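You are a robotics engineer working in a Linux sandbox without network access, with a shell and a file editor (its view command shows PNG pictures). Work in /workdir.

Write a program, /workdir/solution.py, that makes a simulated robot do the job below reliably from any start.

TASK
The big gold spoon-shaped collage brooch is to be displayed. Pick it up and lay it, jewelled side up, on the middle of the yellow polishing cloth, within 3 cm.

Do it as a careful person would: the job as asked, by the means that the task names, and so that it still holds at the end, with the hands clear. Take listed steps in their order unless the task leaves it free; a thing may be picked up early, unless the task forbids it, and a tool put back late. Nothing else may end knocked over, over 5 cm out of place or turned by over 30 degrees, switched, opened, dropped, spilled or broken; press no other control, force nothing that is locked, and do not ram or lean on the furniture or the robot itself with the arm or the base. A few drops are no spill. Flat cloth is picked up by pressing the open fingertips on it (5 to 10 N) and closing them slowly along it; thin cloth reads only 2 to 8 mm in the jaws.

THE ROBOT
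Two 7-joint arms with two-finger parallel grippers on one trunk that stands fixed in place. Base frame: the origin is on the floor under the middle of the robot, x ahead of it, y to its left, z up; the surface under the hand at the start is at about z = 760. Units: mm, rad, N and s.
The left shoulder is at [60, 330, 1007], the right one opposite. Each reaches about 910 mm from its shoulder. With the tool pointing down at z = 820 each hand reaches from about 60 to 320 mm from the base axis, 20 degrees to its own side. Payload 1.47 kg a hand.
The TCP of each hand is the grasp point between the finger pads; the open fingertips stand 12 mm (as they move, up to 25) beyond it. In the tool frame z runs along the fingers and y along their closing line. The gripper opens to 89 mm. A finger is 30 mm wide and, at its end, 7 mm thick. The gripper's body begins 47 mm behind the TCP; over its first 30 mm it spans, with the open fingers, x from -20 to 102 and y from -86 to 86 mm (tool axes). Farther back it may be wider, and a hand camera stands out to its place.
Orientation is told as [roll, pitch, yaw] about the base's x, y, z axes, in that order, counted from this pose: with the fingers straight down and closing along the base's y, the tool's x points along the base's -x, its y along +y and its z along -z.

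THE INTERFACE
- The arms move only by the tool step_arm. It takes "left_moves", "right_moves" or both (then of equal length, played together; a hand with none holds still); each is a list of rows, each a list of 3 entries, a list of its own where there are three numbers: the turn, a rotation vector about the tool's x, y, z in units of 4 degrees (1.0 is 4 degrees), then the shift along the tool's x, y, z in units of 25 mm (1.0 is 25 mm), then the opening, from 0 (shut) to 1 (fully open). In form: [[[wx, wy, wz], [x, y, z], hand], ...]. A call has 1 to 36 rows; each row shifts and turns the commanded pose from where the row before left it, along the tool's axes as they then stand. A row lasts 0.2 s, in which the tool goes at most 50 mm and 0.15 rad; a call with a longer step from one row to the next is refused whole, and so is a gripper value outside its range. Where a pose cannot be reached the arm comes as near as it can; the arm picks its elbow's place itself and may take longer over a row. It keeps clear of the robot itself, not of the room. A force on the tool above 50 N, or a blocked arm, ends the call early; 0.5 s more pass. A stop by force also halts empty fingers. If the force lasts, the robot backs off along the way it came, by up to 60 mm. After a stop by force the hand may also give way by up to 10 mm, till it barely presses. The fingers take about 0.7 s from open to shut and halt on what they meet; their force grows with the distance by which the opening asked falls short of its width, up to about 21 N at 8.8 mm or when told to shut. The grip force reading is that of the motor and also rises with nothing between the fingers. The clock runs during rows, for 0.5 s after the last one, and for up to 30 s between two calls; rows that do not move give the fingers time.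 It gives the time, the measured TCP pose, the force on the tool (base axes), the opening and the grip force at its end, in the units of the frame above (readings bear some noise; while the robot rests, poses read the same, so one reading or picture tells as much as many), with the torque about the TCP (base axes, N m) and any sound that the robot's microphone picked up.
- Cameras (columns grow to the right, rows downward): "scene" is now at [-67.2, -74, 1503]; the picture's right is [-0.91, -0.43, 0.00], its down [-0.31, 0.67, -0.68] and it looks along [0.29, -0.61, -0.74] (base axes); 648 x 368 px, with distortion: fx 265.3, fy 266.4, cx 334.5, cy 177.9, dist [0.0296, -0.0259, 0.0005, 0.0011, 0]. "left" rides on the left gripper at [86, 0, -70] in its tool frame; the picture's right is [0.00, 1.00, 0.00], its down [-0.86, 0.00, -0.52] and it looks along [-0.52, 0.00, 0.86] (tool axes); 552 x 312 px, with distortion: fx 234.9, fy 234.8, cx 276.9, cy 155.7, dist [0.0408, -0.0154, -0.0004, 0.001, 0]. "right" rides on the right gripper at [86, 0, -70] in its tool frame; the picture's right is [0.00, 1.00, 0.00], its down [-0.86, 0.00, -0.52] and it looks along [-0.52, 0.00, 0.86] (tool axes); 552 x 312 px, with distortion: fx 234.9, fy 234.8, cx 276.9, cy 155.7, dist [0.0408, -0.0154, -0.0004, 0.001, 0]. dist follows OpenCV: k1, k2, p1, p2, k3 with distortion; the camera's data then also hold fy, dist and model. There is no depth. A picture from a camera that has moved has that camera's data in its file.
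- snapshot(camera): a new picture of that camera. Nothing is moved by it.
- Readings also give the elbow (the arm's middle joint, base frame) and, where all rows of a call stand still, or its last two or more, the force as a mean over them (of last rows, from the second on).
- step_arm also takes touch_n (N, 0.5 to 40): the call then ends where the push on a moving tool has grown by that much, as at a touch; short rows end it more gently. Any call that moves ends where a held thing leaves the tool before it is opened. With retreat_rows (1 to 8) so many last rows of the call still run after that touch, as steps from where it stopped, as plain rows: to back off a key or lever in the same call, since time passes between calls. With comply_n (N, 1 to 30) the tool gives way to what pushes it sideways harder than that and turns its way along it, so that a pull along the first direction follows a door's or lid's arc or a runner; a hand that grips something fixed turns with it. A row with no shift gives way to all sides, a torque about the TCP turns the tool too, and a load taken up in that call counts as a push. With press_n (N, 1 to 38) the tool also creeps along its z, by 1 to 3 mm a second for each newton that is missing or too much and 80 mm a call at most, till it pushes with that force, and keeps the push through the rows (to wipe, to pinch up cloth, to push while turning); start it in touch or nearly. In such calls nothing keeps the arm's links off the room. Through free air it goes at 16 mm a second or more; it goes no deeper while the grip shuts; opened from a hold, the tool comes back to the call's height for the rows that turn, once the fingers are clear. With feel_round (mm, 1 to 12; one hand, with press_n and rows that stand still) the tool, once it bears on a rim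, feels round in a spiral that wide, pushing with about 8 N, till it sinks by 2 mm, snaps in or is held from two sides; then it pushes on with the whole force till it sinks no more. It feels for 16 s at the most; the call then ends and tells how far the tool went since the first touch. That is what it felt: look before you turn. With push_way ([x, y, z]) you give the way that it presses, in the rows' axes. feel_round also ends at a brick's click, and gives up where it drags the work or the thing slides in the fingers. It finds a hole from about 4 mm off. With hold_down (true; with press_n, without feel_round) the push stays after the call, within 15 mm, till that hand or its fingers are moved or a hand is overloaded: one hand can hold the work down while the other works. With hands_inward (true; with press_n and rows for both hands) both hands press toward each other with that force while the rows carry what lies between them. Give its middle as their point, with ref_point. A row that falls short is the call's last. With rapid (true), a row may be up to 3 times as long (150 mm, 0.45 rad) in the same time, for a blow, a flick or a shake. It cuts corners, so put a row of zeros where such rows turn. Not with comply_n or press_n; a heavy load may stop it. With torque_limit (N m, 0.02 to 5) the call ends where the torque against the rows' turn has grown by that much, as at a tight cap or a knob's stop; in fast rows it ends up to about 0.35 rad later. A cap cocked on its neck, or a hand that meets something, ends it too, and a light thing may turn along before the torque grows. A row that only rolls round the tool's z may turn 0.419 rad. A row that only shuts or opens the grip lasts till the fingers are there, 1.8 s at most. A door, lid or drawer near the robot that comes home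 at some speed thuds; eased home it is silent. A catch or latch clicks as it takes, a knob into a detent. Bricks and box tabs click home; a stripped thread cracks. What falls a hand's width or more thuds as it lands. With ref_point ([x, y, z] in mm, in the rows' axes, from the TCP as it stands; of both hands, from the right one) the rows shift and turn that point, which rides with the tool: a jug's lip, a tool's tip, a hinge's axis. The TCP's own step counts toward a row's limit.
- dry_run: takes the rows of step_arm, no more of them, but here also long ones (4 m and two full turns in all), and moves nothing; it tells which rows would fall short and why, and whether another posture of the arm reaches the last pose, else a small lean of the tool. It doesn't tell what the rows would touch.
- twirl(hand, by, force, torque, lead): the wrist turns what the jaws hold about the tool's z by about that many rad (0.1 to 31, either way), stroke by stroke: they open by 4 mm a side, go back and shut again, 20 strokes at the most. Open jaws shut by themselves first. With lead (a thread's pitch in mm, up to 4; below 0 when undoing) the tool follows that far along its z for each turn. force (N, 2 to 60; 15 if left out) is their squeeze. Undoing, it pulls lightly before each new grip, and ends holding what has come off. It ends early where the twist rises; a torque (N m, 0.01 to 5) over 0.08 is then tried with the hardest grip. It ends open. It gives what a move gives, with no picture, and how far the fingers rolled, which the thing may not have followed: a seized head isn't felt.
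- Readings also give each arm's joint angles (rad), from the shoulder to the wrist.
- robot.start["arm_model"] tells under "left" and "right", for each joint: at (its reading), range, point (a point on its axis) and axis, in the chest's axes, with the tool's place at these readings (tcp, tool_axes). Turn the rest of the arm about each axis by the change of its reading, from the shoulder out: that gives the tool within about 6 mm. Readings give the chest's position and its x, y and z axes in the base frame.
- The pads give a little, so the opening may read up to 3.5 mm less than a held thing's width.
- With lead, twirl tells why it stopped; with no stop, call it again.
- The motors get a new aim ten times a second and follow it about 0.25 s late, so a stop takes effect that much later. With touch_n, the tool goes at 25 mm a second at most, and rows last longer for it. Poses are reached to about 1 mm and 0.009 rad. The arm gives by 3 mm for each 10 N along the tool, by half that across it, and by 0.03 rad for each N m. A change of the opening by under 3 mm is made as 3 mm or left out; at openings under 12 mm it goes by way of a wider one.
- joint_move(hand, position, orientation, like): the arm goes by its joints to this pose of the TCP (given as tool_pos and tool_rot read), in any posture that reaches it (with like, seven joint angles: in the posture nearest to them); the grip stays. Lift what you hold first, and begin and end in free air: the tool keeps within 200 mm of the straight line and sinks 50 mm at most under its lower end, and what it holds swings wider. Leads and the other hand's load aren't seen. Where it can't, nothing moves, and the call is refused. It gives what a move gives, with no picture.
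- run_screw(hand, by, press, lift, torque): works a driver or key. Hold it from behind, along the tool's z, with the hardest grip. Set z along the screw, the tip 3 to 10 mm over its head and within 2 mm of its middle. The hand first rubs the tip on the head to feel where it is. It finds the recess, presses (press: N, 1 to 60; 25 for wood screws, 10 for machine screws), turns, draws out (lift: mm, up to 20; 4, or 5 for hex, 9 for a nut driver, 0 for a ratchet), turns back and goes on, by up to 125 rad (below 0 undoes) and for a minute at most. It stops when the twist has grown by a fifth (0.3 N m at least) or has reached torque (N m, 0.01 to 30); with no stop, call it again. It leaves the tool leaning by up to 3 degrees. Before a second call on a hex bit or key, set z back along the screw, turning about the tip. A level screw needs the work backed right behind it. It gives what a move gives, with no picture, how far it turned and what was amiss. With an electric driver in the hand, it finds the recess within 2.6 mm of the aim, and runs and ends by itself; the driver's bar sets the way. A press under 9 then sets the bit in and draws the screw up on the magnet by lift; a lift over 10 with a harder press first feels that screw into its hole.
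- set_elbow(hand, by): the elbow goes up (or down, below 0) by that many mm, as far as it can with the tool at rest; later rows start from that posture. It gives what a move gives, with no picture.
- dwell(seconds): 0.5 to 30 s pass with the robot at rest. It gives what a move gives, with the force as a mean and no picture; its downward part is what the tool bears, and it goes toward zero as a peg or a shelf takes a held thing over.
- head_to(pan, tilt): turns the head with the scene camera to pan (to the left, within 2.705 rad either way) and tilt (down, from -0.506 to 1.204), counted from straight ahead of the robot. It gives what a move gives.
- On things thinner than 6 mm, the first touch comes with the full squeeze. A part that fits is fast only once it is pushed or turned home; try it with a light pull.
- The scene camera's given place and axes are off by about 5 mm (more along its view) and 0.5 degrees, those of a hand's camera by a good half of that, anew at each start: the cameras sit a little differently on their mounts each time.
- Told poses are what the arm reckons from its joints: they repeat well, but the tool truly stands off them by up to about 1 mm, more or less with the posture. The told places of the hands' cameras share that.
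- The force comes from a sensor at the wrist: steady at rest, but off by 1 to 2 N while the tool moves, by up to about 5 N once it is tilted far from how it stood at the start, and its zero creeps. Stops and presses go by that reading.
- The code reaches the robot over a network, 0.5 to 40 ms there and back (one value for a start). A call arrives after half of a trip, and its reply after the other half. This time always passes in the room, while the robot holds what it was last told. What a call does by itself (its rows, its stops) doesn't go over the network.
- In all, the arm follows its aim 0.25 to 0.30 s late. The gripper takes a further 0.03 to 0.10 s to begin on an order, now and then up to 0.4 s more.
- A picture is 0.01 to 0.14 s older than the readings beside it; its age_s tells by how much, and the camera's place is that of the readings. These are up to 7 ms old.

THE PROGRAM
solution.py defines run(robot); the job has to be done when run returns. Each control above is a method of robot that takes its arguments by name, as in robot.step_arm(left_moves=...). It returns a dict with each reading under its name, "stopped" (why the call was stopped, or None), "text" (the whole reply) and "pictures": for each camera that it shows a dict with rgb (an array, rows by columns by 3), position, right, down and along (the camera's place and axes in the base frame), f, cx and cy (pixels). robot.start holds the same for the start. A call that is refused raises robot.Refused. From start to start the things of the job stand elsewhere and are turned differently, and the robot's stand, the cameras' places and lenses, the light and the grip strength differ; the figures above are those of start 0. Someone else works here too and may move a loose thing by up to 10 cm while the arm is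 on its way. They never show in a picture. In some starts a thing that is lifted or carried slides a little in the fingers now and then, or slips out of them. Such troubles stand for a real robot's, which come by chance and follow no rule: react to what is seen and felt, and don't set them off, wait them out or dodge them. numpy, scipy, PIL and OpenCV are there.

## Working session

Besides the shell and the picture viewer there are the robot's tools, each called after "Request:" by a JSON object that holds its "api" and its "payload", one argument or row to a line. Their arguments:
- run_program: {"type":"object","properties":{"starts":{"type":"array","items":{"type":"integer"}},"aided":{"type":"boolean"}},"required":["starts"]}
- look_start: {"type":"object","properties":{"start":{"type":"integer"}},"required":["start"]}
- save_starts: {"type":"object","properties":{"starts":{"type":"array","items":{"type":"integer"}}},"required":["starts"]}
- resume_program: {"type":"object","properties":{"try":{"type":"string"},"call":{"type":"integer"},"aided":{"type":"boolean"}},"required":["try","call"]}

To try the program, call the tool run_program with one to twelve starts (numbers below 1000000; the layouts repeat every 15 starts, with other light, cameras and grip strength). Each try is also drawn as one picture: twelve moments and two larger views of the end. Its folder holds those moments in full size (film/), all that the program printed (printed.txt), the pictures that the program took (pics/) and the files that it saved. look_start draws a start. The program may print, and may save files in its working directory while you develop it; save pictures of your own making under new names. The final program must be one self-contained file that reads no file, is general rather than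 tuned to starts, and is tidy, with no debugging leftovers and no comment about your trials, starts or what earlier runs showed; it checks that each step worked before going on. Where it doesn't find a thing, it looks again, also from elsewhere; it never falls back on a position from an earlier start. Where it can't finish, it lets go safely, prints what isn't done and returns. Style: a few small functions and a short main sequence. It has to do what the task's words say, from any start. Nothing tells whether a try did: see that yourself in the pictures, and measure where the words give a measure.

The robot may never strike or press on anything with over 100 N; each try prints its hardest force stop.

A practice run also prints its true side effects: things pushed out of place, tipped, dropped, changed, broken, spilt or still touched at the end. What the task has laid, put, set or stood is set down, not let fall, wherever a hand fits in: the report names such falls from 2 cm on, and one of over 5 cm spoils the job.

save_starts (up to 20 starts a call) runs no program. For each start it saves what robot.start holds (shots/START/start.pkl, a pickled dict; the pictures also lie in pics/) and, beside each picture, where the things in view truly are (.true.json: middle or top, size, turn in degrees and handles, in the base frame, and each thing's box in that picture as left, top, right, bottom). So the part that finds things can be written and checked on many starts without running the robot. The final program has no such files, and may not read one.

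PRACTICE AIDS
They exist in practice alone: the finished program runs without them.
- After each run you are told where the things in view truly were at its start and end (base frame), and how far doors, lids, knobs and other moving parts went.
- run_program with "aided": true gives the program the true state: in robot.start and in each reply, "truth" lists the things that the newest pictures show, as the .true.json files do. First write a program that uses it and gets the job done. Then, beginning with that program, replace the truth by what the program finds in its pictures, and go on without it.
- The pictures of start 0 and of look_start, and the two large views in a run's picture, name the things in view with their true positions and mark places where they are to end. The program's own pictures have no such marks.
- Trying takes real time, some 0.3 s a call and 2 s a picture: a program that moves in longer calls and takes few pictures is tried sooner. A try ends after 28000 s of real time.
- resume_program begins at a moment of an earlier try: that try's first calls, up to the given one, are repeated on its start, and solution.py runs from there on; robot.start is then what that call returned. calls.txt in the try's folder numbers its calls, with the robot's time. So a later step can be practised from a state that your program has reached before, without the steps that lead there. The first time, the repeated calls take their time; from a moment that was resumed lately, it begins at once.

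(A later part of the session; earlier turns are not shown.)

Request:
{"api": "run_program", "payload": {
  "starts": [2,17,18,19,21,23,26,27,28,29],
  "aided": true
}}

```text
start 2: the program ran to its end; ended at 78 s after 45 calls; force stops 0; side effects: none; picture: runs/009_start2/film.png
truly, at the start (base frame, mm): spoon brooch middle [729.0, -432.0, 770.0], turned -90.0 degrees; polishing cloth middle [400.0, -301.0, 761.0], its own corners [[322.0, -237.0, 761.0], [336.0, -375.0, 761.0], [474.0, -360.0, 761.0], [459.0, -222.0, 761.0]], 94% lying open; wood blank middle [550.0, 100.0, 763.0], turned -87.0 degrees; sponge middle [650.0, 120.0, 776.0]; wood blank middle [550.0, 210.0, 763.0], turned -94.0 degrees; brooch base middle [550.0, -555.0, 761.0], turned -90.0 degrees; cement box flap middle [720.0, -54.0, 771.0], turned to -0.0 degrees (shut 0.0, open 150.0); brooch base middle [553.0, -635.0, 761.0], turned -77.0 degrees; crystal cluster middle [674.0, -190.0, 765.0], turned -90.0 degrees; cement box middle [767.0, -78.0, 783.0], turned -27.0 degrees; cabochon middle [651.0, -562.0, 768.0], turned -162.0 degrees; glue brush middle [735.0, 180.0, 765.0], turned -82.0 degrees; brooch base middle [556.0, -715.0, 761.0], turned -64.0 degrees; glue jar lid middle [820.0, -137.0, 838.0], turned -52.0 degrees; metal leaf middle [648.0, -615.0, 767.0], turned 66.0 degrees; paper sheet middle [680.0, -252.0, 760.0], its own corners [[541.0, -75.0, 760.0], [541.0, -430.0, 760.0], [820.0, -430.0, 760.0], [820.0, -75.0, 760.0]], 100% lying open
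truly, at the end (base frame, mm): spoon brooch middle [400.0, -304.0, 770.0], turned -62.0 degrees; polishing cloth middle [401.0, -301.0, 761.0], its own corners [[323.0, -237.0, 761.0], [336.0, -375.0, 761.0], [474.0, -361.0, 761.0], [459.0, -222.0, 761.0]], 95% lying open; brooch base middle [550.0, -555.0, 761.0], turned -90.0 degrees; paper sheet middle [680.0, -253.0, 760.0], its own corners [[540.0, -75.0, 760.0], [541.0, -431.0, 760.0], [820.0, -430.0, 760.0], [820.0, -75.0, 760.0]], 100% lying open; wood blank middle [550.0, 210.0, 763.0], turned -94.0 degrees; crystal cluster middle [674.0, -190.0, 765.0], turned -90.0 degrees; wood blank middle [550.0, 100.0, 763.0], turned -87.0 degrees; epoxy resin bottle cap middle [781.0, -345.0, 871.0], turned -92.0 degrees; epoxy resin bottle middle [781.0, -345.0, 818.0], turned -92.0 degrees; sponge middle [650.0, 120.0, 776.0]; bead glue tube cap middle [786.0, -277.0, 770.0], turned -95.0 degrees; cement box flap middle [720.0, -55.0, 771.0], turned to -0.0 degrees (shut 0.0, open 150.0)
truly, parts that move: cement box flap turns from 0 (shut) to 150 (open) degrees: -0 at the start, -0 to -0 on the way, -0 at the end
The brooch lies jewelled side up, 3 mm from the middle of the cloth.

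start 17: the program ran to its end; ended at 54 s after 31 calls; force stops 0; side effects: none; picture: runs/009_start17/film.png
truly, at the start (base frame, mm): spoon brooch middle [730.0, -432.0, 770.0], turned -90.0 degrees; polishing cloth middle [400.0, -301.0, 761.0], its own corners [[322.0, -237.0, 761.0], [336.0, -375.0, 761.0], [474.0, -360.0, 761.0], [459.0, -222.0, 761.0]], 94% lying open; brooch base middle [550.0, -555.0, 761.0], turned -90.0 degrees; brooch base middle [553.0, -635.0, 761.0], turned -77.0 degrees; wood blank middle [550.0, 100.0, 763.0], turned -87.0 degrees; brooch base middle [556.0, -715.0, 761.0], turned -64.0 degrees; sponge middle [650.0, 120.0, 776.0]; cabochon middle [651.0, -562.0, 768.0], turned -162.0 degrees; metal leaf middle [648.0, -615.0, 767.0], turned 66.0 degrees; wood blank middle [550.0, 210.0, 763.0], turned -94.0 degrees; cement box flap middle [720.0, -54.0, 771.0], turned to -0.0 degrees (shut 0.0, open 150.0); rhinestone middle [650.0, -665.0, 769.0], turned 174.0 degrees; bezel cup middle [543.0, -794.0, 762.0], turned -70.0 degrees; crystal cluster middle [674.0, -190.0, 765.0], turned -90.0 degrees; metal leaf middle [702.0, -570.0, 767.0], turned 143.0 degrees; cabochon middle [703.0, -617.0, 768.0], turned -89.0 degrees
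truly, at the end (base frame, mm): spoon brooch middle [398.0, -306.0, 770.0], turned -62.0 degrees; polishing cloth middle [401.0, -300.0, 761.0], its own corners [[323.0, -237.0, 761.0], [336.0, -375.0, 761.0], [474.0, -360.0, 761.0], [459.0, -222.0, 761.0]], 95% lying open; paper sheet middle [680.0, -252.0, 760.0], its own corners [[541.0, -74.0, 760.0], [541.0, -430.0, 760.0], [820.0, -430.0, 760.0], [820.0, -74.0, 760.0]], 100% lying open; brooch base middle [550.0, -555.0, 761.0], turned -90.0 degrees; crystal cluster middle [674.0, -190.0, 765.0], turned -90.0 degrees; wood blank middle [550.0, 210.0, 763.0], turned -94.0 degrees; wood blank middle [550.0, 100.0, 763.0], turned -87.0 degrees; epoxy resin bottle cap middle [781.0, -348.0, 871.0], turned -88.0 degrees; epoxy resin bottle middle [781.0, -348.0, 818.0], turned -88.0 degrees; craft glue tube cap middle [774.0, -223.0, 782.0], turned -87.0 degrees; sponge middle [650.0, 120.0, 776.0]; bead glue tube cap middle [786.0, -276.0, 770.0], turned -96.0 degrees; cement box flap middle [720.0, -54.0, 771.0], turned to -0.0 degrees (shut 0.0, open 150.0)
truly, parts that move: cement box flap turns from 0 (shut) to 150 (open) degrees: -0 at the start, -0 to -0 on the way, -0 at the end
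The brooch lies jewelled side up, 4 mm from the middle of the cloth.

start 18: the program ran to its end; ended at 48 s after 29 calls; force stops 0; side effects: none; picture: runs/009_start18/film.png
truly, at the start (base frame, mm): spoon brooch middle [512.0, -484.0, 770.0], turned -90.0 degrees; polishing cloth middle [350.0, -351.0, 761.0], its own corners [[272.0, -287.0, 761.0], [286.0, -425.0, 761.0], [424.0, -410.0, 761.0], [409.0, -272.0, 761.0]], 94% lying open; wood blank middle [500.0, 50.0, 763.0], turned -87.0 degrees; sponge middle [600.0, 70.0, 776.0]; cement box flap middle [670.0, -104.0, 771.0], turned to -0.0 degrees (shut 0.0, open 150.0); crystal cluster middle [624.0, -240.0, 765.0], turned -90.0 degrees; wood blank middle [500.0, 160.0, 763.0], turned -94.0 degrees; brooch base middle [500.0, -605.0, 761.0], turned -90.0 degrees; cement box middle [717.0, -128.0, 783.0], turned -27.0 degrees; glue jar lid middle [770.0, -187.0, 838.0], turned -52.0 degrees; paper sheet middle [630.0, -302.0, 760.0], its own corners [[491.0, -124.0, 760.0], [491.0, -480.0, 760.0], [770.0, -480.0, 760.0], [770.0, -124.0, 760.0]], 100% lying open; brooch base middle [503.0, -685.0, 761.0], turned -77.0 degrees; glue brush middle [685.0, 130.0, 765.0], turned -82.0 degrees; white glue jar middle [770.0, -187.0, 801.0], turned -52.0 degrees; cabochon middle [601.0, -612.0, 768.0], turned -162.0 degrees; craft glue tube cap middle [724.0, -273.0, 782.0], turned -87.0 degrees
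truly, at the end (base frame, mm): spoon brooch middle [353.0, -355.0, 770.0], turned -64.0 degrees; polishing cloth middle [350.0, -351.0, 761.0], its own corners [[272.0, -287.0, 761.0], [286.0, -425.0, 761.0], [424.0, -410.0, 761.0], [409.0, -272.0, 761.0]], 94% lying open; brooch base middle [500.0, -605.0, 761.0], turned -90.0 degrees; paper sheet middle [630.0, -302.0, 760.0], its own corners [[491.0, -124.0, 760.0], [491.0, -480.0, 760.0], [770.0, -480.0, 760.0], [770.0, -124.0, 760.0]], 100% lying open; wood blank middle [500.0, 160.0, 763.0], turned -94.0 degrees; crystal cluster middle [624.0, -240.0, 765.0], turned -90.0 degrees; epoxy resin bottle cap middle [731.0, -398.0, 871.0], turned -88.0 degrees; wood blank middle [500.0, 50.0, 763.0], turned -87.0 degrees; epoxy resin bottle middle [731.0, -398.0, 818.0], turned -88.0 degrees; sponge middle [600.0, 70.0, 776.0]; craft glue tube cap middle [724.0, -273.0, 782.0], turned -87.0 degrees; bead glue tube cap middle [736.0, -326.0, 770.0], turned -96.0 degrees; pliers middle [697.0, 368.0, 768.0], turned -85.0 degrees; cement box flap middle [670.0, -104.0, 771.0], turned to -0.0 degrees (shut 0.0, open 150.0); glue brush middle [685.0, 130.0, 765.0], turned -82.0 degrees
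truly, parts that move: cement box flap turns from 0 (shut) to 150 (open) degrees: -0 at the start, -0 to -0 on the way, -0 at the end
The brooch lies jewelled side up, 5 mm from the middle of the cloth.

start 19: the program ran to its end; ended at 48 s after 29 calls; force stops 0; side effects: none; picture: runs/009_start19/film.png
truly, at the start (base frame, mm): spoon brooch middle [509.0, -95.0, 770.0], turned -90.0 degrees; polishing cloth middle [350.0, -301.0, 761.0], its own corners [[272.0, -237.0, 761.0], [286.0, -375.0, 761.0], [424.0, -360.0, 761.0], [409.0, -222.0, 761.0]], 94% lying open; wood blank middle [500.0, 100.0, 763.0], turned -87.0 degrees; sponge middle [600.0, 120.0, 776.0]; cement box flap middle [670.0, -54.0, 771.0], turned to -0.0 degrees (shut 0.0, open 150.0); brooch base middle [500.0, -555.0, 761.0], turned -90.0 degrees; wood blank middle [500.0, 210.0, 763.0], turned -94.0 degrees; cement box middle [717.0, -78.0, 783.0], turned -27.0 degrees; glue brush middle [685.0, 180.0, 765.0], turned -82.0 degrees; brooch base middle [503.0, -635.0, 761.0], turned -77.0 degrees; crystal cluster middle [624.0, -190.0, 765.0], turned -90.0 degrees; glue jar lid middle [770.0, -137.0, 838.0], turned -52.0 degrees; cabochon middle [601.0, -562.0, 768.0], turned -162.0 degrees; white glue jar middle [770.0, -137.0, 801.0], turned -52.0 degrees; metal leaf middle [598.0, -615.0, 767.0], turned 66.0 degrees; scalloped plaque middle [807.0, 24.0, 762.0], turned -90.0 degrees
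truly, at the end (base frame, mm): spoon brooch middle [353.0, -300.0, 770.0], turned -63.0 degrees; polishing cloth middle [350.0, -301.0, 761.0], its own corners [[272.0, -237.0, 761.0], [286.0, -375.0, 761.0], [424.0, -360.0, 761.0], [409.0, -222.0, 761.0]], 94% lying open; wood blank middle [500.0, 210.0, 763.0], turned -94.0 degrees; paper sheet middle [630.0, -252.0, 760.0], its own corners [[491.0, -74.0, 760.0], [491.0, -430.0, 760.0], [770.0, -430.0, 760.0], [770.0, -75.0, 760.0]], 100% lying open; crystal cluster middle [624.0, -190.0, 765.0], turned -90.0 degrees; wood blank middle [500.0, 100.0, 763.0], turned -87.0 degrees; epoxy resin bottle cap middle [731.0, -348.0, 871.0], turned -88.0 degrees; sponge middle [600.0, 120.0, 776.0]; epoxy resin bottle middle [731.0, -348.0, 818.0], turned -88.0 degrees; craft glue tube cap middle [724.0, -223.0, 782.0], turned -87.0 degrees; bead glue tube cap middle [736.0, -277.0, 770.0], turned -96.0 degrees; glue brush middle [685.0, 180.0, 765.0], turned -82.0 degrees; cement box flap middle [670.0, -54.0, 771.0], turned to -0.0 degrees (shut 0.0, open 150.0)
truly, parts that move: cement box flap turns from 0 (shut) to 150 (open) degrees: -0 at the start, -0 to -0 on the way, -0 at the end
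The brooch lies jewelled side up, 4 mm from the middle of the cloth.

start 21: the program ran to its end; ended at 46 s after 29 calls; force stops 0; side effects: none; picture: runs/009_start21/film.png
truly, at the start (base frame, mm): spoon brooch middle [468.0, -164.0, 770.0], turned -90.0 degrees; polishing cloth middle [400.0, -301.0, 761.0], its own corners [[322.0, -237.0, 761.0], [336.0, -375.0, 761.0], [474.0, -360.0, 761.0], [459.0, -222.0, 761.0]], 94% lying open; brooch base middle [550.0, -555.0, 761.0], turned -90.0 degrees; brooch base middle [553.0, -635.0, 761.0], turned -77.0 degrees; wood blank middle [550.0, 100.0, 763.0], turned -87.0 degrees; cabochon middle [651.0, -562.0, 768.0], turned -162.0 degrees; crystal cluster middle [674.0, -190.0, 765.0], turned -90.0 degrees; metal leaf middle [648.0, -615.0, 767.0], turned 66.0 degrees; cement box flap middle [720.0, -54.0, 771.0], turned to -0.0 degrees (shut 0.0, open 150.0); brooch base middle [556.0, -715.0, 761.0], turned -64.0 degrees; sponge middle [650.0, 120.0, 776.0]; metal leaf middle [702.0, -570.0, 767.0], turned 143.0 degrees; paper sheet middle [680.0, -252.0, 760.0], its own corners [[541.0, -75.0, 760.0], [541.0, -430.0, 760.0], [820.0, -430.0, 760.0], [820.0, -75.0, 760.0]], 100% lying open; cabochon middle [703.0, -617.0, 768.0], turned -89.0 degrees; cement box middle [767.0, -78.0, 783.0], turned -27.0 degrees; wood blank middle [550.0, 210.0, 763.0], turned -94.0 degrees
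truly, at the end (base frame, mm): spoon brooch middle [398.0, -302.0, 770.0], turned -63.0 degrees; polishing cloth middle [400.0, -301.0, 761.0], its own corners [[322.0, -237.0, 761.0], [336.0, -375.0, 761.0], [474.0, -360.0, 761.0], [459.0, -222.0, 761.0]], 94% lying open; paper sheet middle [680.0, -252.0, 760.0], its own corners [[541.0, -75.0, 760.0], [541.0, -430.0, 760.0], [820.0, -430.0, 760.0], [820.0, -75.0, 760.0]], 100% lying open; brooch base middle [550.0, -555.0, 761.0], turned -90.0 degrees; crystal cluster middle [674.0, -190.0, 765.0], turned -90.0 degrees; wood blank middle [550.0, 210.0, 763.0], turned -94.0 degrees; wood blank middle [550.0, 100.0, 763.0], turned -87.0 degrees; epoxy resin bottle cap middle [781.0, -348.0, 871.0], turned -88.0 degrees; cabochon middle [651.0, -562.0, 768.0], turned -162.0 degrees; epoxy resin bottle middle [781.0, -348.0, 818.0], turned -88.0 degrees; sponge middle [650.0, 120.0, 776.0]; craft glue tube cap middle [774.0, -223.0, 782.0], turned -87.0 degrees; bead glue tube cap middle [786.0, -277.0, 770.0], turned -96.0 degrees; metal leaf middle [702.0, -570.0, 767.0], turned 143.0 degrees; cement box flap middle [720.0, -54.0, 772.0], turned to -0.0 degrees (shut 0.0, open 150.0)
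truly, parts that move: cement box flap turns from 0 (shut) to 150 (open) degrees: -0 at the start, -0 to -0 on the way, -0 at the end
The brooch lies jewelled side up, 3 mm from the middle of the cloth.

start 23: the program ran to its end; ended at 54 s after 31 calls; force stops 0; side effects: none; picture: runs/009_start23/film.png
truly, at the start (base frame, mm): spoon brooch middle [624.0, -480.0, 770.0], turned -90.0 degrees; polishing cloth middle [350.0, -351.0, 761.0], its own corners [[272.0, -287.0, 761.0], [286.0, -425.0, 761.0], [424.0, -410.0, 761.0], [409.0, -272.0, 761.0]], 94% lying open; wood blank middle [500.0, 50.0, 763.0], turned -87.0 degrees; sponge middle [600.0, 70.0, 776.0]; cement box flap middle [670.0, -104.0, 771.0], turned to -0.0 degrees (shut 0.0, open 150.0); crystal cluster middle [624.0, -240.0, 765.0], turned -90.0 degrees; cement box middle [717.0, -128.0, 783.0], turned -27.0 degrees; wood blank middle [500.0, 160.0, 763.0], turned -94.0 degrees; glue jar lid middle [770.0, -187.0, 838.0], turned -52.0 degrees; paper sheet middle [630.0, -302.0, 760.0], its own corners [[491.0, -124.0, 760.0], [491.0, -480.0, 760.0], [770.0, -480.0, 760.0], [770.0, -124.0, 760.0]], 100% lying open; glue brush middle [685.0, 130.0, 765.0], turned -82.0 degrees; white glue jar middle [770.0, -187.0, 801.0], turned -52.0 degrees; brooch base middle [500.0, -605.0, 761.0], turned -90.0 degrees; craft glue tube cap middle [724.0, -273.0, 782.0], turned -87.0 degrees; scalloped plaque middle [807.0, -26.0, 762.0], turned -90.0 degrees; brooch base middle [503.0, -685.0, 761.0], turned -77.0 degrees
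truly, at the end (base frame, mm): spoon brooch middle [350.0, -357.0, 770.0], turned -62.0 degrees; polishing cloth middle [350.0, -351.0, 761.0], its own corners [[272.0, -287.0, 761.0], [286.0, -425.0, 761.0], [424.0, -410.0, 761.0], [409.0, -272.0, 761.0]], 94% lying open; brooch base middle [500.0, -605.0, 761.0], turned -90.0 degrees; paper sheet middle [630.0, -303.0, 760.0], its own corners [[490.0, -125.0, 760.0], [491.0, -481.0, 760.0], [770.0, -480.0, 760.0], [770.0, -125.0, 760.0]], 100% lying open; wood blank middle [500.0, 160.0, 763.0], turned -94.0 degrees; crystal cluster middle [624.0, -240.0, 765.0], turned -90.0 degrees; epoxy resin bottle cap middle [732.0, -398.0, 871.0], turned -88.0 degrees; wood blank middle [500.0, 50.0, 763.0], turned -87.0 degrees; epoxy resin bottle middle [732.0, -398.0, 818.0], turned -88.0 degrees; sponge middle [600.0, 70.0, 776.0]; craft glue tube cap middle [724.0, -273.0, 782.0], turned -86.0 degrees; bead glue tube cap middle [736.0, -327.0, 770.0], turned -95.0 degrees; pliers middle [697.0, 368.0, 768.0], turned -85.0 degrees; glue brush middle [685.0, 130.0, 765.0], turned -82.0 degrees
truly, parts that move: cement box flap turns from 0 (shut) to 150 (open) degrees: -0 at the start, -0 to -0 on the way, -0 at the end
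The brooch lies jewelled side up, 5 mm from the middle of the cloth.

start 26: the program ran to its end; ended at 52 s after 31 calls; force stops 0; side effects: none; picture: runs/009_start26/film.png
truly, at the start (base frame, mm): spoon brooch middle [636.0, -465.0, 770.0], turned -90.0 degrees; polishing cloth middle [400.0, -351.0, 761.0], its own corners [[322.0, -287.0, 761.0], [336.0, -425.0, 761.0], [474.0, -410.0, 761.0], [459.0, -272.0, 761.0]], 94% lying open; wood blank middle [550.0, 50.0, 763.0], turned -87.0 degrees; brooch base middle [550.0, -605.0, 761.0], turned -90.0 degrees; wood blank middle [550.0, 160.0, 763.0], turned -94.0 degrees; sponge middle [650.0, 70.0, 776.0]; brooch base middle [553.0, -685.0, 761.0], turned -77.0 degrees; cement box flap middle [720.0, -104.0, 771.0], turned to -0.0 degrees (shut 0.0, open 150.0); crystal cluster middle [674.0, -240.0, 765.0], turned -90.0 degrees
truly, at the end (base frame, mm): spoon brooch middle [399.0, -354.0, 770.0], turned -63.0 degrees; polishing cloth middle [401.0, -350.0, 761.0], its own corners [[323.0, -286.0, 761.0], [336.0, -425.0, 761.0], [474.0, -410.0, 761.0], [459.0, -272.0, 761.0]], 95% lying open; brooch base middle [550.0, -605.0, 761.0], turned -90.0 degrees; paper sheet middle [680.0, -302.0, 760.0], its own corners [[541.0, -125.0, 760.0], [541.0, -480.0, 760.0], [820.0, -480.0, 760.0], [820.0, -125.0, 760.0]], 100% lying open; crystal cluster middle [674.0, -240.0, 765.0], turned -90.0 degrees; wood blank middle [550.0, 160.0, 763.0], turned -94.0 degrees; epoxy resin bottle cap middle [781.0, -398.0, 871.0], turned -88.0 degrees; cabochon middle [651.0, -612.0, 768.0], turned -162.0 degrees; wood blank middle [550.0, 50.0, 763.0], turned -87.0 degrees; epoxy resin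 bottle middle [781.0, -398.0, 818.0], turned -88.0 degrees; craft glue tube cap middle [774.0, -273.0, 782.0], turned -87.0 degrees; bead glue tube cap middle [786.0, -327.0, 770.0], turned -96.0 degrees; sponge middle [650.0, 70.0, 776.0]; metal leaf middle [702.0, -620.0, 767.0], turned 143.0 degrees; cement box flap middle [720.0, -104.0, 771.0], turned to -0.0 degrees (shut 0.0, open 150.0)
truly, parts that move: cement box flap turns from 0 (shut) to 150 (open) degrees: -0 at the start, -0 to -0 on the way, -0 at the end
The brooch lies jewelled side up, 2 mm from the middle of the cloth.

start 27: the program ran to its end; ended at 50 s after 29 calls; force stops 0; side effects: none; picture: runs/009_start27/film.png
truly, at the start (base frame, mm): spoon brooch middle [585.0, -496.0, 770.0], turned -90.0 degrees; polishing cloth middle [350.0, -401.0, 761.0], its own corners [[272.0, -337.0, 761.0], [286.0, -475.0, 761.0], [424.0, -460.0, 761.0], [409.0, -322.0, 761.0]], 94% lying open; wood blank middle [500.0, 0.0, 763.0], turned -87.0 degrees; sponge middle [600.0, 20.0, 776.0]; wood blank middle [500.0, 110.0, 763.0], turned -94.0 degrees; cement box flap middle [670.0, -154.0, 772.0], turned to -0.0 degrees (shut 0.0, open 150.0); brooch base middle [500.0, -655.0, 761.0], turned -90.0 degrees; crystal cluster middle [624.0, -290.0, 765.0], turned -90.0 degrees; cement box middle [717.0, -178.0, 783.0], turned -27.0 degrees; glue brush middle [685.0, 80.0, 765.0], turned -82.0 degrees; paper sheet middle [630.0, -352.0, 760.0], its own corners [[491.0, -174.0, 760.0], [491.0, -530.0, 760.0], [770.0, -530.0, 760.0], [770.0, -174.0, 760.0]], 100% lying open; glue jar lid middle [770.0, -237.0, 838.0], turned -52.0 degrees; brooch base middle [503.0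, -735.0, 761.0], turned -77.0 degrees; epoxy resin bottle cap middle [731.0, -448.0, 871.0], turned -88.0 degrees; white glue jar middle [770.0, -237.0, 801.0], turned -52.0 degrees; craft glue tube cap middle [724.0, -323.0, 782.0], turned -87.0 degrees
truly, at the end (base frame, mm): spoon brooch middle [351.0, -403.0, 770.0], turned -64.0 degrees; polishing cloth middle [350.0, -401.0, 761.0], its own corners [[272.0, -337.0, 761.0], [286.0, -475.0, 761.0], [424.0, -460.0, 761.0], [409.0, -322.0, 761.0]], 94% lying open; brooch base middle [500.0, -655.0, 761.0], turned -90.0 degrees; paper sheet middle [630.0, -352.0, 760.0], its own corners [[491.0, -174.0, 760.0], [491.0, -530.0, 760.0], [770.0, -530.0, 760.0], [770.0, -174.0, 760.0]], 100% lying open; crystal cluster middle [624.0, -290.0, 765.0], turned -90.0 degrees; wood blank middle [500.0, 110.0, 763.0], turned -94.0 degrees; epoxy resin bottle cap middle [732.0, -448.0, 871.0], turned -88.0 degrees; epoxy resin bottle middle [732.0, -448.0, 818.0], turned -88.0 degrees; craft glue tube cap middle [724.0, -323.0, 782.0], turned -87.0 degrees; wood blank middle [500.0, 0.0, 763.0], turned -87.0 degrees; bead glue tube cap middle [736.0, -376.0, 770.0], turned -96.0 degrees; pliers middle [697.0, 318.0, 768.0], turned -85.0 degrees; sponge middle [600.0, 20.0, 776.0]; cement box flap middle [670.0, -154.0, 771.0], turned to -0.0 degrees (shut 0.0, open 150.0)
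truly, parts that move: cement box flap turns from 0 (shut) to 150 (open) degrees: -0 at the start, -0 to -0 on the way, -0 at the end
The brooch lies jewelled side up, 1 mm from the middle of the cloth.

start 28: the program ran to its end; ended at 53 s after 31 calls; force stops 0; side effects: none; picture: runs/009_start28/film.png
truly, at the start (base frame, mm): spoon brooch middle [699.0, -487.0, 770.0], turned -90.0 degrees; polishing cloth middle [350.0, -351.0, 761.0], its own corners [[272.0, -287.0, 761.0], [286.0, -425.0, 761.0], [424.0, -410.0, 761.0], [409.0, -272.0, 761.0]], 94% lying open; brooch base middle [500.0, -605.0, 761.0], turned -90.0 degrees; wood blank middle [500.0, 50.0, 763.0], turned -87.0 degrees; cabochon middle [601.0, -612.0, 768.0], turned -162.0 degrees; epoxy resin bottle cap middle [731.0, -398.0, 871.0], turned -88.0 degrees; brooch base middle [503.0, -685.0, 761.0], turned -77.0 degrees; metal leaf middle [598.0, -665.0, 767.0], turned 66.0 degrees; paper sheet middle [630.0, -302.0, 760.0], its own corners [[491.0, -125.0, 760.0], [491.0, -480.0, 760.0], [770.0, -480.0, 760.0], [770.0, -125.0, 760.0]], 100% lying open; metal leaf middle [652.0, -620.0, 767.0], turned 143.0 degrees; epoxy resin bottle middle [731.0, -398.0, 818.0], turned -88.0 degrees; sponge middle [600.0, 70.0, 776.0]; wood blank middle [500.0, 160.0, 763.0], turned -94.0 degrees; rhinestone middle [600.0, -715.0, 769.0], turned 174.0 degrees; crystal cluster middle [624.0, -240.0, 765.0], turned -90.0 degrees; ring middle [704.0, -614.0, 767.0], turned 148.0 degrees
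truly, at the end (base frame, mm): spoon brooch middle [351.0, -354.0, 770.0], turned -63.0 degrees; polishing cloth middle [350.0, -351.0, 761.0], its own corners [[272.0, -287.0, 761.0], [286.0, -425.0, 761.0], [424.0, -410.0, 761.0], [409.0, -272.0, 761.0]], 94% lying open; paper sheet middle [630.0, -302.0, 760.0], its own corners [[491.0, -125.0, 760.0], [491.0, -480.0, 760.0], [770.0, -480.0, 760.0], [770.0, -125.0, 760.0]], 100% lying open; brooch base middle [500.0, -605.0, 761.0], turned -90.0 degrees; wood blank middle [500.0, 160.0, 763.0], turned -94.0 degrees; crystal cluster middle [624.0, -240.0, 765.0], turned -90.0 degrees; epoxy resin bottle cap middle [731.0, -397.0, 871.0], turned -89.0 degrees; wood blank middle [500.0, 50.0, 763.0], turned -87.0 degrees; epoxy resin bottle middle [731.0, -397.0, 818.0], turned -89.0 degrees; sponge middle [600.0, 70.0, 776.0]; craft glue tube cap middle [724.0, -273.0, 782.0], turned -87.0 degrees; bead glue tube cap middle [736.0, -327.0, 770.0], turned -96.0 degrees; pliers middle [698.0, 368.0, 768.0], turned -85.0 degrees; cement box flap middle [670.0, -104.0, 772.0], turned to -0.0 degrees (shut 0.0, open 150.0); glue brush middle [685.0, 130.0, 765.0], turned -82.0 degrees
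truly, parts that move: cement box flap turns from 0 (shut) to 150 (open) degrees: -0 at the start, -0 to -0 on the way, -0 at the end
The brooch lies jewelled side up, 2 mm from the middle of the cloth.

start 29: the program ran to its end; ended at 50 s after 29 calls; force stops 0; side effects: none; picture: runs/009_start29/film.png
truly, at the start (base frame, mm): spoon brooch middle [538.0, -166.0, 770.0], turned -90.0 degrees; polishing cloth middle [350.0, -351.0, 761.0], its own corners [[272.0, -287.0, 761.0], [286.0, -425.0, 761.0], [424.0, -410.0, 761.0], [409.0, -272.0, 761.0]], 94% lying open; wood blank middle [500.0, 50.0, 763.0], turned -87.0 degrees; sponge middle [600.0, 70.0, 776.0]; cement box flap middle [670.0, -104.0, 771.0], turned to -0.0 degrees (shut 0.0, open 150.0); wood blank middle [500.0, 160.0, 763.0], turned -94.0 degrees; glue brush middle [685.0, 130.0, 765.0], turned -82.0 degrees; cement box middle [717.0, -128.0, 783.0], turned -27.0 degrees; crystal cluster middle [624.0, -240.0, 765.0], turned -90.0 degrees; glue jar lid middle [770.0, -187.0, 838.0], turned -52.0 degrees; white glue jar middle [770.0, -187.0, 801.0], turned -52.0 degrees; scalloped plaque middle [807.0, -26.0, 762.0], turned -90.0 degrees; brooch base middle [500.0, -605.0, 761.0], turned -90.0 degrees; paper sheet middle [630.0, -302.0, 760.0], its own corners [[491.0, -124.0, 760.0], [491.0, -480.0, 760.0], [770.0, -480.0, 760.0], [770.0, -124.0, 760.0]], 100% lying open; craft glue tube cap middle [724.0, -273.0, 782.0], turned -87.0 degrees; magnifying glass middle [790.0, 180.0, 769.0], turned -86.0 degrees
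truly, at the end (base frame, mm): spoon brooch middle [352.0, -353.0, 770.0], turned -62.0 degrees; polishing cloth middle [350.0, -351.0, 761.0], its own corners [[272.0, -287.0, 761.0], [286.0, -425.0, 761.0], [424.0, -410.0, 761.0], [409.0, -272.0, 761.0]], 94% lying open; brooch base middle [500.0, -605.0, 761.0], turned -90.0 degrees; paper sheet middle [630.0, -302.0, 760.0], its own corners [[491.0, -124.0, 760.0], [491.0, -480.0, 760.0], [770.0, -480.0, 760.0], [770.0, -124.0, 760.0]], 100% lying open; wood blank middle [500.0, 160.0, 763.0], turned -94.0 degrees; crystal cluster middle [624.0, -240.0, 765.0], turned -90.0 degrees; epoxy resin bottle cap middle [731.0, -398.0, 871.0], turned -88.0 degrees; wood blank middle [500.0, 50.0, 763.0], turned -87.0 degrees; epoxy resin bottle middle [731.0, -398.0, 818.0], turned -88.0 degrees; sponge middle [600.0, 70.0, 776.0]; craft glue tube cap middle [724.0, -273.0, 782.0], turned -87.0 degrees; bead glue tube cap middle [736.0, -326.0, 770.0], turned -96.0 degrees; pliers middle [697.0, 368.0, 768.0], turned -85.0 degrees; cement box flap middle [670.0, -104.0, 771.0], turned to -0.0 degrees (shut 0.0, open 150.0); glue brush middle [685.0, 130.0, 765.0], turned -82.0 degrees
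truly, parts that move: cement box flap turns from 0 (shut) to 150 (open) degrees: -0 at the start, -0 to -0 on the way, -0 at the end
The brooch lies jewelled side up, 1 mm from the middle of the cloth.
```

```bash
cd /workdir && cat dev/main.py && cat dev/wrap.py && cat dev/summ.py
```

```text
"""Lay the gold spoon brooch, jewelled side up, on the middle of the yellow polishing cloth.

The right hand does the job with its own camera. Lengths are in mm, angles in rad.
"""
from collections import namedtuple

import cv2
import numpy as np
from scipy.spatial.transform import Rotation

BENCH_Z = 760.0
SURVEY_Z, HOVER_Z, CHECK_Z = 1080.0, 950.0, 835.0    # heights of the TCP
STATIONS = [(380, -330), (620, -330), (500, -130), (500, -530), (720, -130), (720, -530),
            (330, -130), (330, -530)]                # places to look from, over the arm's reach
CELL = 2.0                                           # size of a pixel of a top view

# The brooch as ovals (middle along, middle across, half length, half width); the bowl is at the back.
OUTLINE = [(-62, -2, 30, 16), (-24, -2, 14, 4), (26, -5, 42, 20), (76, -2, 22, 10)]
BEAD = (-68, 0, 6, 6)
GRIP_POINT = np.array([16.0, -4.0])    # on the broad backing, near the centre of weight
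GRIP_SKEW = 0.09                       # of the backing's sides against the spoon's axis
GRIP_WIDTHS = (32.0, 46.0)             # openings that mean "backing between the pads"
CLOTH_SIDE = 136.0

FULL_OPENING, READY_OPENING = 89.0, 64.0
TIP_REACH = 20.5     # of the fingertips beyond the TCP at the ready opening
TIP_GROWTH = 4.5     # by which they advance while closing on the backing
LIFT = 28.0          # low, so that a slip does no harm
TOLERANCE = 18.0     # as measured; leaves room for the camera's error
ATTEMPTS = 14

Fit = namedtuple("Fit", "score xy angle")
Thing = namedtuple("Thing", "name scorer height period least")


# ---------------------------------------------------------------- seeing

def turned(vector, angle):
    c, s = np.cos(angle), np.sin(angle)
    return np.array([[c, -s], [s, c]]) @ vector


def wrapped(angle, period):
    return (angle + period / 2) % period - period / 2


def blur(image, sigma):
    return cv2.GaussianBlur(image, (0, 0), sigma)


def ramp(x, zero_at, one_at):
    return np.clip((x - zero_at) / (one_at - zero_at), 0, 1)


def hues(rgb):
    """Log ratios red/green and green/blue, which don't depend on brightness."""
    return -np.diff(np.log(blur(rgb.astype(np.float32), 1) + 4), axis=2)


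def project(picture, points):
    """Columns and rows at which points of the base frame show in a picture."""
    rays = points - picture["position"]
    depth = np.maximum(rays @ picture["along"], 1e-3)
    x, y = rays @ picture["right"] / depth, rays @ picture["down"] / depth
    k1, k2, p1, p2, k3 = picture["dist"]
    r2 = np.minimum(x * x + y * y, 2.5)
    radial = 1 + r2 * (k1 + r2 * (k2 + r2 * k3))
    u = picture["f"] * (x * radial + 2 * p1 * x * y + p2 * (r2 + 2 * x * x)) + picture["cx"]
    v = picture["fy"] * (y * radial + 2 * p2 * x * y + p1 * (r2 + 2 * y * y)) + picture["cy"]
    return u.astype(np.float32), v.astype(np.float32)


class TopView:
    """A picture mapped onto a level plane: its hues against the wood's, and its glitter."""

    def __init__(self, picture, wood, centre, reach, z):
        steps = np.arange(-reach, reach + CELL, CELL)
        self.xy = np.dstack(np.meshgrid(centre[0] + steps, centre[1] + steps, indexing="ij"))
        u, v = project(picture, np.dstack([self.xy, np.full(self.xy.shape[:2], z)]))
        rgb = blur(picture["rgb"].astype(np.float32), 0.4 * CELL * picture["f"] / (picture["position"][2] - z))
        top = cv2.remap(rgb, u, v, cv2.INTER_LINEAR, borderMode=cv2.BORDER_REPLICATE)
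        self.seen = (u > 1) & (u < rgb.shape[1] - 2) & (v > 1) & (v < rgb.shape[0] - 2)
        self.red, self.yellow = np.moveaxis(hues(top) - wood, 2, 0)
        # Glitter is contrast in all directions at once, which grain and straight edges lack.
        gx, gy = np.gradient(blur(np.log(top.mean(axis=2) + 8), 0.6))
        a, b, c = (blur(product, 1.5) for product in (gx * gx, gx * gy, gy * gy))
        self.glitter = np.sqrt(np.maximum((a + c) / 2 - np.hypot((a - c) / 2, b), 0))


def stencil_axes(angle):
    steps = np.arange(-120, 120 + CELL, CELL)
    x, y = np.meshgrid(steps, steps, indexing="ij")
    return x * np.cos(angle) + y * np.sin(angle), y * np.cos(angle) - x * np.sin(angle)


def ovals(parts, angle, margin=0):
    along, across = stencil_axes(angle)
    return np.any([np.hypot((along - a) / (length + margin), (across - b) / (width + margin)) <= 1
                   for a, b, length, width in parts], axis=0)


def mean_under(stencil, image):
    return cv2.filter2D(image.astype(np.float32), -1, (stencil / stencil.sum()).astype(np.float32),
                        borderType=cv2.BORDER_CONSTANT)


def brooch_scorer(view):
    """Golden glitter inside the outline, calm around it, and the coral bead showing in the bowl."""
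    glitter = ramp(view.glitter, 0.02, 0.06) * view.seen
    gold = glitter * ramp(blur(view.yellow, 1), -0.5, -0.3) * ramp(blur(view.red, 1), -0.25, -0.15)
    coral = ramp(view.red - blur(view.red, 5), 0.03, 0.2) * ramp(view.red, 0.03, 0.2) * view.seen

    def score(angle):
        around = ovals(OUTLINE, angle, 18) & ~ovals(OUTLINE, angle, 6)
        shape = mean_under(ovals(OUTLINE, angle), gold) - 0.7 * mean_under(around, glitter)
        return shape * (0.5 + 0.5 * mean_under(ovals([BEAD], angle), coral))
    return score


def cloth_scorer(view):
    """A square of plain yellow, less red than the wood; what hides it counts neither way."""
    plain = ramp(view.glitter, 0.06, 0.03) * ramp(view.yellow, -0.35, -0.2) * view.seen
    cloth = plain * ramp(view.red, -0.035, -0.065) * ramp(view.red, -0.2, -0.15)
    wood = plain * ramp(view.red, -0.05, -0.02)

    def score(angle):
        outside = np.abs(stencil_axes(angle)).max(axis=0) - CLOTH_SIDE / 2
        return mean_under(ramp(outside, 12, -12), cloth - wood)
    return score


BROOCH = Thing("brooch", brooch_scorer, 10.0, 2 * np.pi, 0.36)
CLOTH = Thing("cloth", cloth_scorer, 1.0, np.pi / 2, 0.27)


def find(thing, picture, wood, centre, reach):
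    """Where a thing lies in a picture, within reach of centre; None if it doesn't show."""
    view = TopView(picture, wood, centre, reach, BENCH_Z + thing.height)
    score = thing.scorer(view)

    def fit_at(angle):
        scores = score(angle)
        cell = np.unravel_index(scores.argmax(), scores.shape)
        return Fit(float(scores[cell]), view.xy[cell], angle)

    def best(angles):
        return max(map(fit_at, angles), key=lambda fit: fit.score)

    rough = best(np.arange(0, thing.period, np.radians(10)))
    fit = best(rough.angle + np.radians(np.arange(-6, 6.1, 1.5)))
    return fit if fit.score >= thing.least else None


# ---------------------------------------------------------------- moving

def tool_axes(roll, pitch, yaw):
    return Rotation.from_euler("xyz", [roll, pitch, yaw]) * Rotation.from_euler("y", np.pi)


class Hand:
    """One arm with its gripper and its camera."""

    def __init__(self, robot, side):
        self.robot, self.side, self.readings, self.asked = robot, side, robot.start, FULL_OPENING
        start_hues = hues(robot.start["pictures"][side]["rgb"])
        self.wood = np.median(start_hues[start_hues[..., 1] > 0.3], axis=0)

    def read(self, name):
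        return np.array(self.readings[f"{self.side}_{name}"], float)

    @property
    def xy(self):
        return self.read("tool_pos")[:2]

    @property
    def z(self):
        return self.read("tool_pos")[2]

    @property
    def yaw(self):
        return self.read("tool_rot")[2]

    def holding(self):
        return GRIP_WIDTHS[0] < self.read("opening") < GRIP_WIDTHS[1] and self.read("grip_force") > 8

    def play(self, rows, **stops):
        """Run rows of step_arm; False if something stopped them."""
        for first in range(0, len(rows), 36):
            self.readings = self.robot.step_arm(**{f"{self.side}_moves": rows[first:first + 36]}, **stops)
            if self.readings["stopped"]:
                return False
        return True

    def move(self, xy, z, yaw, pitch=0.0, step=40.0, **stops):
        """Go straight to a pose, by about step a row; True if the tool got there."""
        axes, goal = tool_axes(*self.read("tool_rot")), np.array([*xy, z])
        turn, shift = (axes.inv() * tool_axes(0, pitch, yaw)).as_rotvec(), goal - self.read("tool_pos")
        count = int(max(np.linalg.norm(shift) / step, np.linalg.norm(turn) / 0.1)) + 1
        rows = [[(turn / count / np.radians(4)).tolist(),
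                 ((axes * Rotation.from_rotvec(turn * i / count)).inv().apply(shift) / count / 25).tolist(),
                 self.asked / FULL_OPENING] for i in range(count)]
        return (self.play(rows, **stops) and np.linalg.norm(goal - self.read("tool_pos")) < 6
                and abs(wrapped(yaw - self.yaw, 2 * np.pi)) < 0.08)

    def rise(self):
        return self.z > HOVER_Z - 10 or self.move(self.xy, HOVER_Z, self.yaw, step=20)

    def feel_down(self, xy, yaw, lowest):
        """Sink slowly till the tool meets something or is at the lowest height."""
        self.move(xy, lowest, yaw, step=1.5, touch_n=2.5)

    def jaws(self, *openings):
        """Take the fingers through these openings with the arm at rest."""
        self.asked = openings[-1]
        return self.play([[[0, 0, 0], [0, 0, 0], opening / FULL_OPENING] for opening in (*openings, self.asked)])

    def look(self, thing, centre, reach=220):
        picture = self.robot.snapshot(camera=self.side)["pictures"][self.side]
        return find(thing, picture, self.wood, centre, reach)


# ---------------------------------------------------------------- the job

def handy_yaw(angle):
    """Of the two yaws that close the jaws across a direction, the one that suits the wrist."""
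    return 1.0 + wrapped(angle - 1.0, np.pi)


def look_closely(hand, thing, near):
    """Look at a thing from right above, following it till two sightings agree."""
    for _ in range(4):
        yaw = handy_yaw(near.angle + GRIP_SKEW) if thing is BROOCH else hand.yaw
        hand.move(near.xy - turned([25, 0], yaw), HOVER_Z, yaw)
        fit = hand.look(thing, near.xy)
        if fit is None or np.linalg.norm(fit.xy - near.xy) < 25:
            return fit
        near = fit
    return None


def search(hand, thing, last_seen=None):
    """Find a thing where it was last seen, or else from one station after the other."""
    fit = last_seen and look_closely(hand, thing, last_seen)
    for station in STATIONS:
        if fit:
            break
        hand.move(station, SURVEY_Z, yaw=0.3, pitch=0.2)
        fit = hand.look(thing, station, reach=400)
        fit = fit and look_closely(hand, thing, fit)
    return fit


def grip_pose(brooch):
    return brooch.xy + turned(GRIP_POINT, brooch.angle), handy_yaw(brooch.angle + GRIP_SKEW)


def straddle(hand, brooch):
    """Set the fingertips on the bench on both sides of the backing; the brooch as last seen, or None."""
    xy, yaw = grip_pose(brooch)
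    hand.jaws(READY_OPENING)
    if not (hand.move(xy, HOVER_Z, yaw) and hand.move(xy, CHECK_Z, yaw, step=5, touch_n=3)):
        return None
    brooch = hand.look(BROOCH, brooch.xy)
    if brooch is None:
        return None
    new_xy, new_yaw = grip_pose(brooch)
    if np.linalg.norm(new_xy - xy) > 12 or abs(new_yaw - yaw) > 0.2:
        return None
    bench = BENCH_Z + TIP_REACH
    if not hand.move(new_xy, bench + 12, new_yaw, step=5, touch_n=3):
        return None
    hand.feel_down(new_xy, new_yaw, bench - 8)
    return brooch if hand.z < bench + 4.5 else None


def grip(hand, clearance):
    """Close on the backing with the tips just off the bench, and lift."""
    hand.move(hand.xy, hand.z + TIP_GROWTH + clearance, hand.yaw, step=5)
    hand.jaws(56, 48, 42, 36, 27, 27)
    if not hand.holding():
        return False
    hand.jaws(0)
    return hand.move(hand.xy, hand.z + LIFT, hand.yaw, step=7) and hand.holding()


def carry(hand, brooch, cloth):
    """Bring the held brooch over the cloth's middle, along a diagonal; the cloth as last seen."""
    skew, z = hand.yaw - brooch.angle, hand.z
    for _ in range(4):
        yaw = 1.0 + wrapped(cloth.angle + np.pi / 4 + GRIP_SKEW - 1.0, np.pi / 2)
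        if not (hand.move(cloth.xy + turned(GRIP_POINT, yaw - skew), z, yaw, step=18) and hand.holding()):
            break
        expected, cloth = cloth, hand.look(CLOTH, cloth.xy) or cloth
        if np.linalg.norm(cloth.xy - expected.xy) < 10:
            break
    return cloth


def let_go(hand):
    """Set down what is held, open and go up; True if the brooch was set down."""
    xy, yaw, resting = hand.xy, hand.yaw, BENCH_Z + TIP_REACH + TIP_GROWTH
    for _ in range(3):
        if hand.holding():
            hand.feel_down(xy, yaw, resting - 4)
        if hand.z < resting + 6:
            break
    laid = hand.holding()
    if laid or hand.z < resting + 12:
        hand.jaws(42, 46, 50, 56, 62, 62)
    hand.rise()
    hand.jaws(FULL_OPENING)
    return laid


def display_brooch(hand):
    """Pick, carry and lay till the brooch is seen on the middle; what is left undone, or None."""
    cloth, brooch, laid = None, None, False
    for attempt in range(ATTEMPTS + 1):
        if laid or cloth is None:
            cloth = search(hand, CLOTH, cloth)
        brooch = cloth and search(hand, BROOCH, brooch)
        if not brooch:
            return "the cloth wasn't found" if cloth is None else "the brooch wasn't found with its jewels up"
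        offset = np.linalg.norm(brooch.xy - cloth.xy)
        if laid and offset < TOLERANCE:
            print(f"The brooch lies jewelled side up, {offset:.0f} mm from the middle of the cloth.")
            return None
        if attempt == ATTEMPTS:
            return f"the brooch still lies {offset:.0f} mm from the middle of the cloth"
        on_cloth = np.linalg.norm(grip_pose(brooch)[0] - cloth.xy) < CLOTH_SIDE
        straddled = straddle(hand, brooch)
        if straddled and grip(hand, clearance=1.0 if on_cloth else 0.0):
            cloth = carry(hand, straddled, cloth)
            brooch = brooch._replace(xy=hand.xy, angle=hand.yaw - GRIP_SKEW)
        laid = let_go(hand)


def run(robot):
    left, right = Hand(robot, "left"), Hand(robot, "right")
    try:
        left.move((400, 260), SURVEY_Z, yaw=0.0)
        undone = display_brooch(right)
    except robot.Refused as refusal:
        let_go(right)
        undone = f"a move was refused ({refusal})"
    if undone:
        print(f"Not done: {undone}.")


# ---- practice-only logger
import pickle as _pk, time as _time
class _Log:
    def __init__(s, robot):
        s.r, s.start, s.Refused = robot, robot.start, robot.Refused
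        s.f = open('trace.txt', 'w'); s.pics = []; s.b = s.c = None; s.up(robot.start)
    def up(s, rep):
        for t in rep.get('truth') or []:
            if t['name'] == 'spoon brooch': s.b = t
            if t['name'] == 'polishing cloth': s.c = t
    def w(s, *a): print(*a, file=s.f, flush=True)
    def step_arm(s, **k):
        import sys
        fr = sys._getframe(1); names = []
        while fr and len(names) < 4:
            if fr.f_code.co_name not in ('play', 'run', '_run', '<module>'): names.append(fr.f_code.co_name)
            fr = fr.f_back
        r = s.r.step_arm(**k); h = 'left' if 'left_moves' in k else 'right'
        extra = [l for l in r['text'].split('\n') if any(x in l for x in ('reach', 'sound', 'heard', 'thud'))]
        s.w(r['time_s'], '<'.join(names[:2]), r[h + '_tool_pos'], r[h + '_tool_rot'][1:], 'Fz', r[h + '_wrist_force'][2], 'open', r[h + '_opening'], r[h + '_grip_force'],
            'j7', r[h + '_joint angles'][6], 'elb', round(r[h + '_elbow'][2]), (r['stopped'] or '')[:75], extra or '')
        return r
    def snapshot(s, camera):
        r = s.r.snapshot(camera=camera); s.up(r)
        s.pics.append(dict(tag='x', pic=r['pictures'][camera], b=s.b, c=s.c, truth=r.get('truth')))
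        if s.b: s.w('   TRUTH', s.b['centre'], round(np.radians(s.b['yaw'] + 90) + 0.39, 2), 'tilt', s.b['tilt'], 'cloth', s.c['centre'])
        return r
    def __getattr__(s, n): return getattr(s.r, n)
_run, _find = run, find
def run(robot):
    global find
    log = _Log(robot)
    def find(thing, *a, **k):
        f = _find(thing._replace(least=-1), *a, **k)
        log.w('   FIND', thing.name, round(f.score, 2), np.round(f.xy), round(f.angle, 2), '' if f.score >= thing.least else 'REJECTED')
        if log.pics: log.pics[-1]['tag'] = thing.name; log.pics[-1]['fit'] = tuple(f)
        return f if f.score >= thing.least else None
    try:
        globals().get('_before', lambda r: None)(log)
        _run(log)
    finally:
        _pk.dump(log.pics, open('views.pkl', 'wb'))
import sys,glob,re,ast,numpy as np
for d in sorted(glob.glob(f'/workdir/runs/{sys.argv[1]}_*'),key=lambda x:int(x.split('start')[-1])):
    L=open(d+'/trace.txt').read().split('\n'); ev=[]; pb=pc=None; touched=False
    for l in L:
        if 'TRUTH' in l:
            b,c=[np.array(ast.literal_eval(x)) for x in re.findall(r'\[[^\]]*\]',l)]
            if pb is not None and not touched and np.linalg.norm(b-pb)>4: ev.append(f'BMOVED{(b-pb)[:2]}')
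            if pc is not None and np.linalg.norm(c-pc)>3: ev.append(f'CMOVED{(c-pc)[:2]}')
            pb,pc=b,c; touched=b[2]>775
        if 'jaws<grip' in l or 'let_go' in l: touched=True
        if 'held thing' in l: ev.append('slip@'+l.split()[1][5:])
        if 'REJECTED' in l: ev.append('rej:'+l.split()[1][0]+l.split()[2])
        if 'reach' in l: ev.append('REACH')
        if 'stopped' in l and 'feel_down' not in l and 'held thing' not in l: ev.append('STOP@'+l.split()[1])
    n=sum('move<grip' in l for l in L)
    print(d.split('/')[-1],'grips',sum('jaws<grip' in l for l in L)/2,'off',None if pb is None else round(float(np.linalg.norm((pb-pc)[:2]))),*ev)
```

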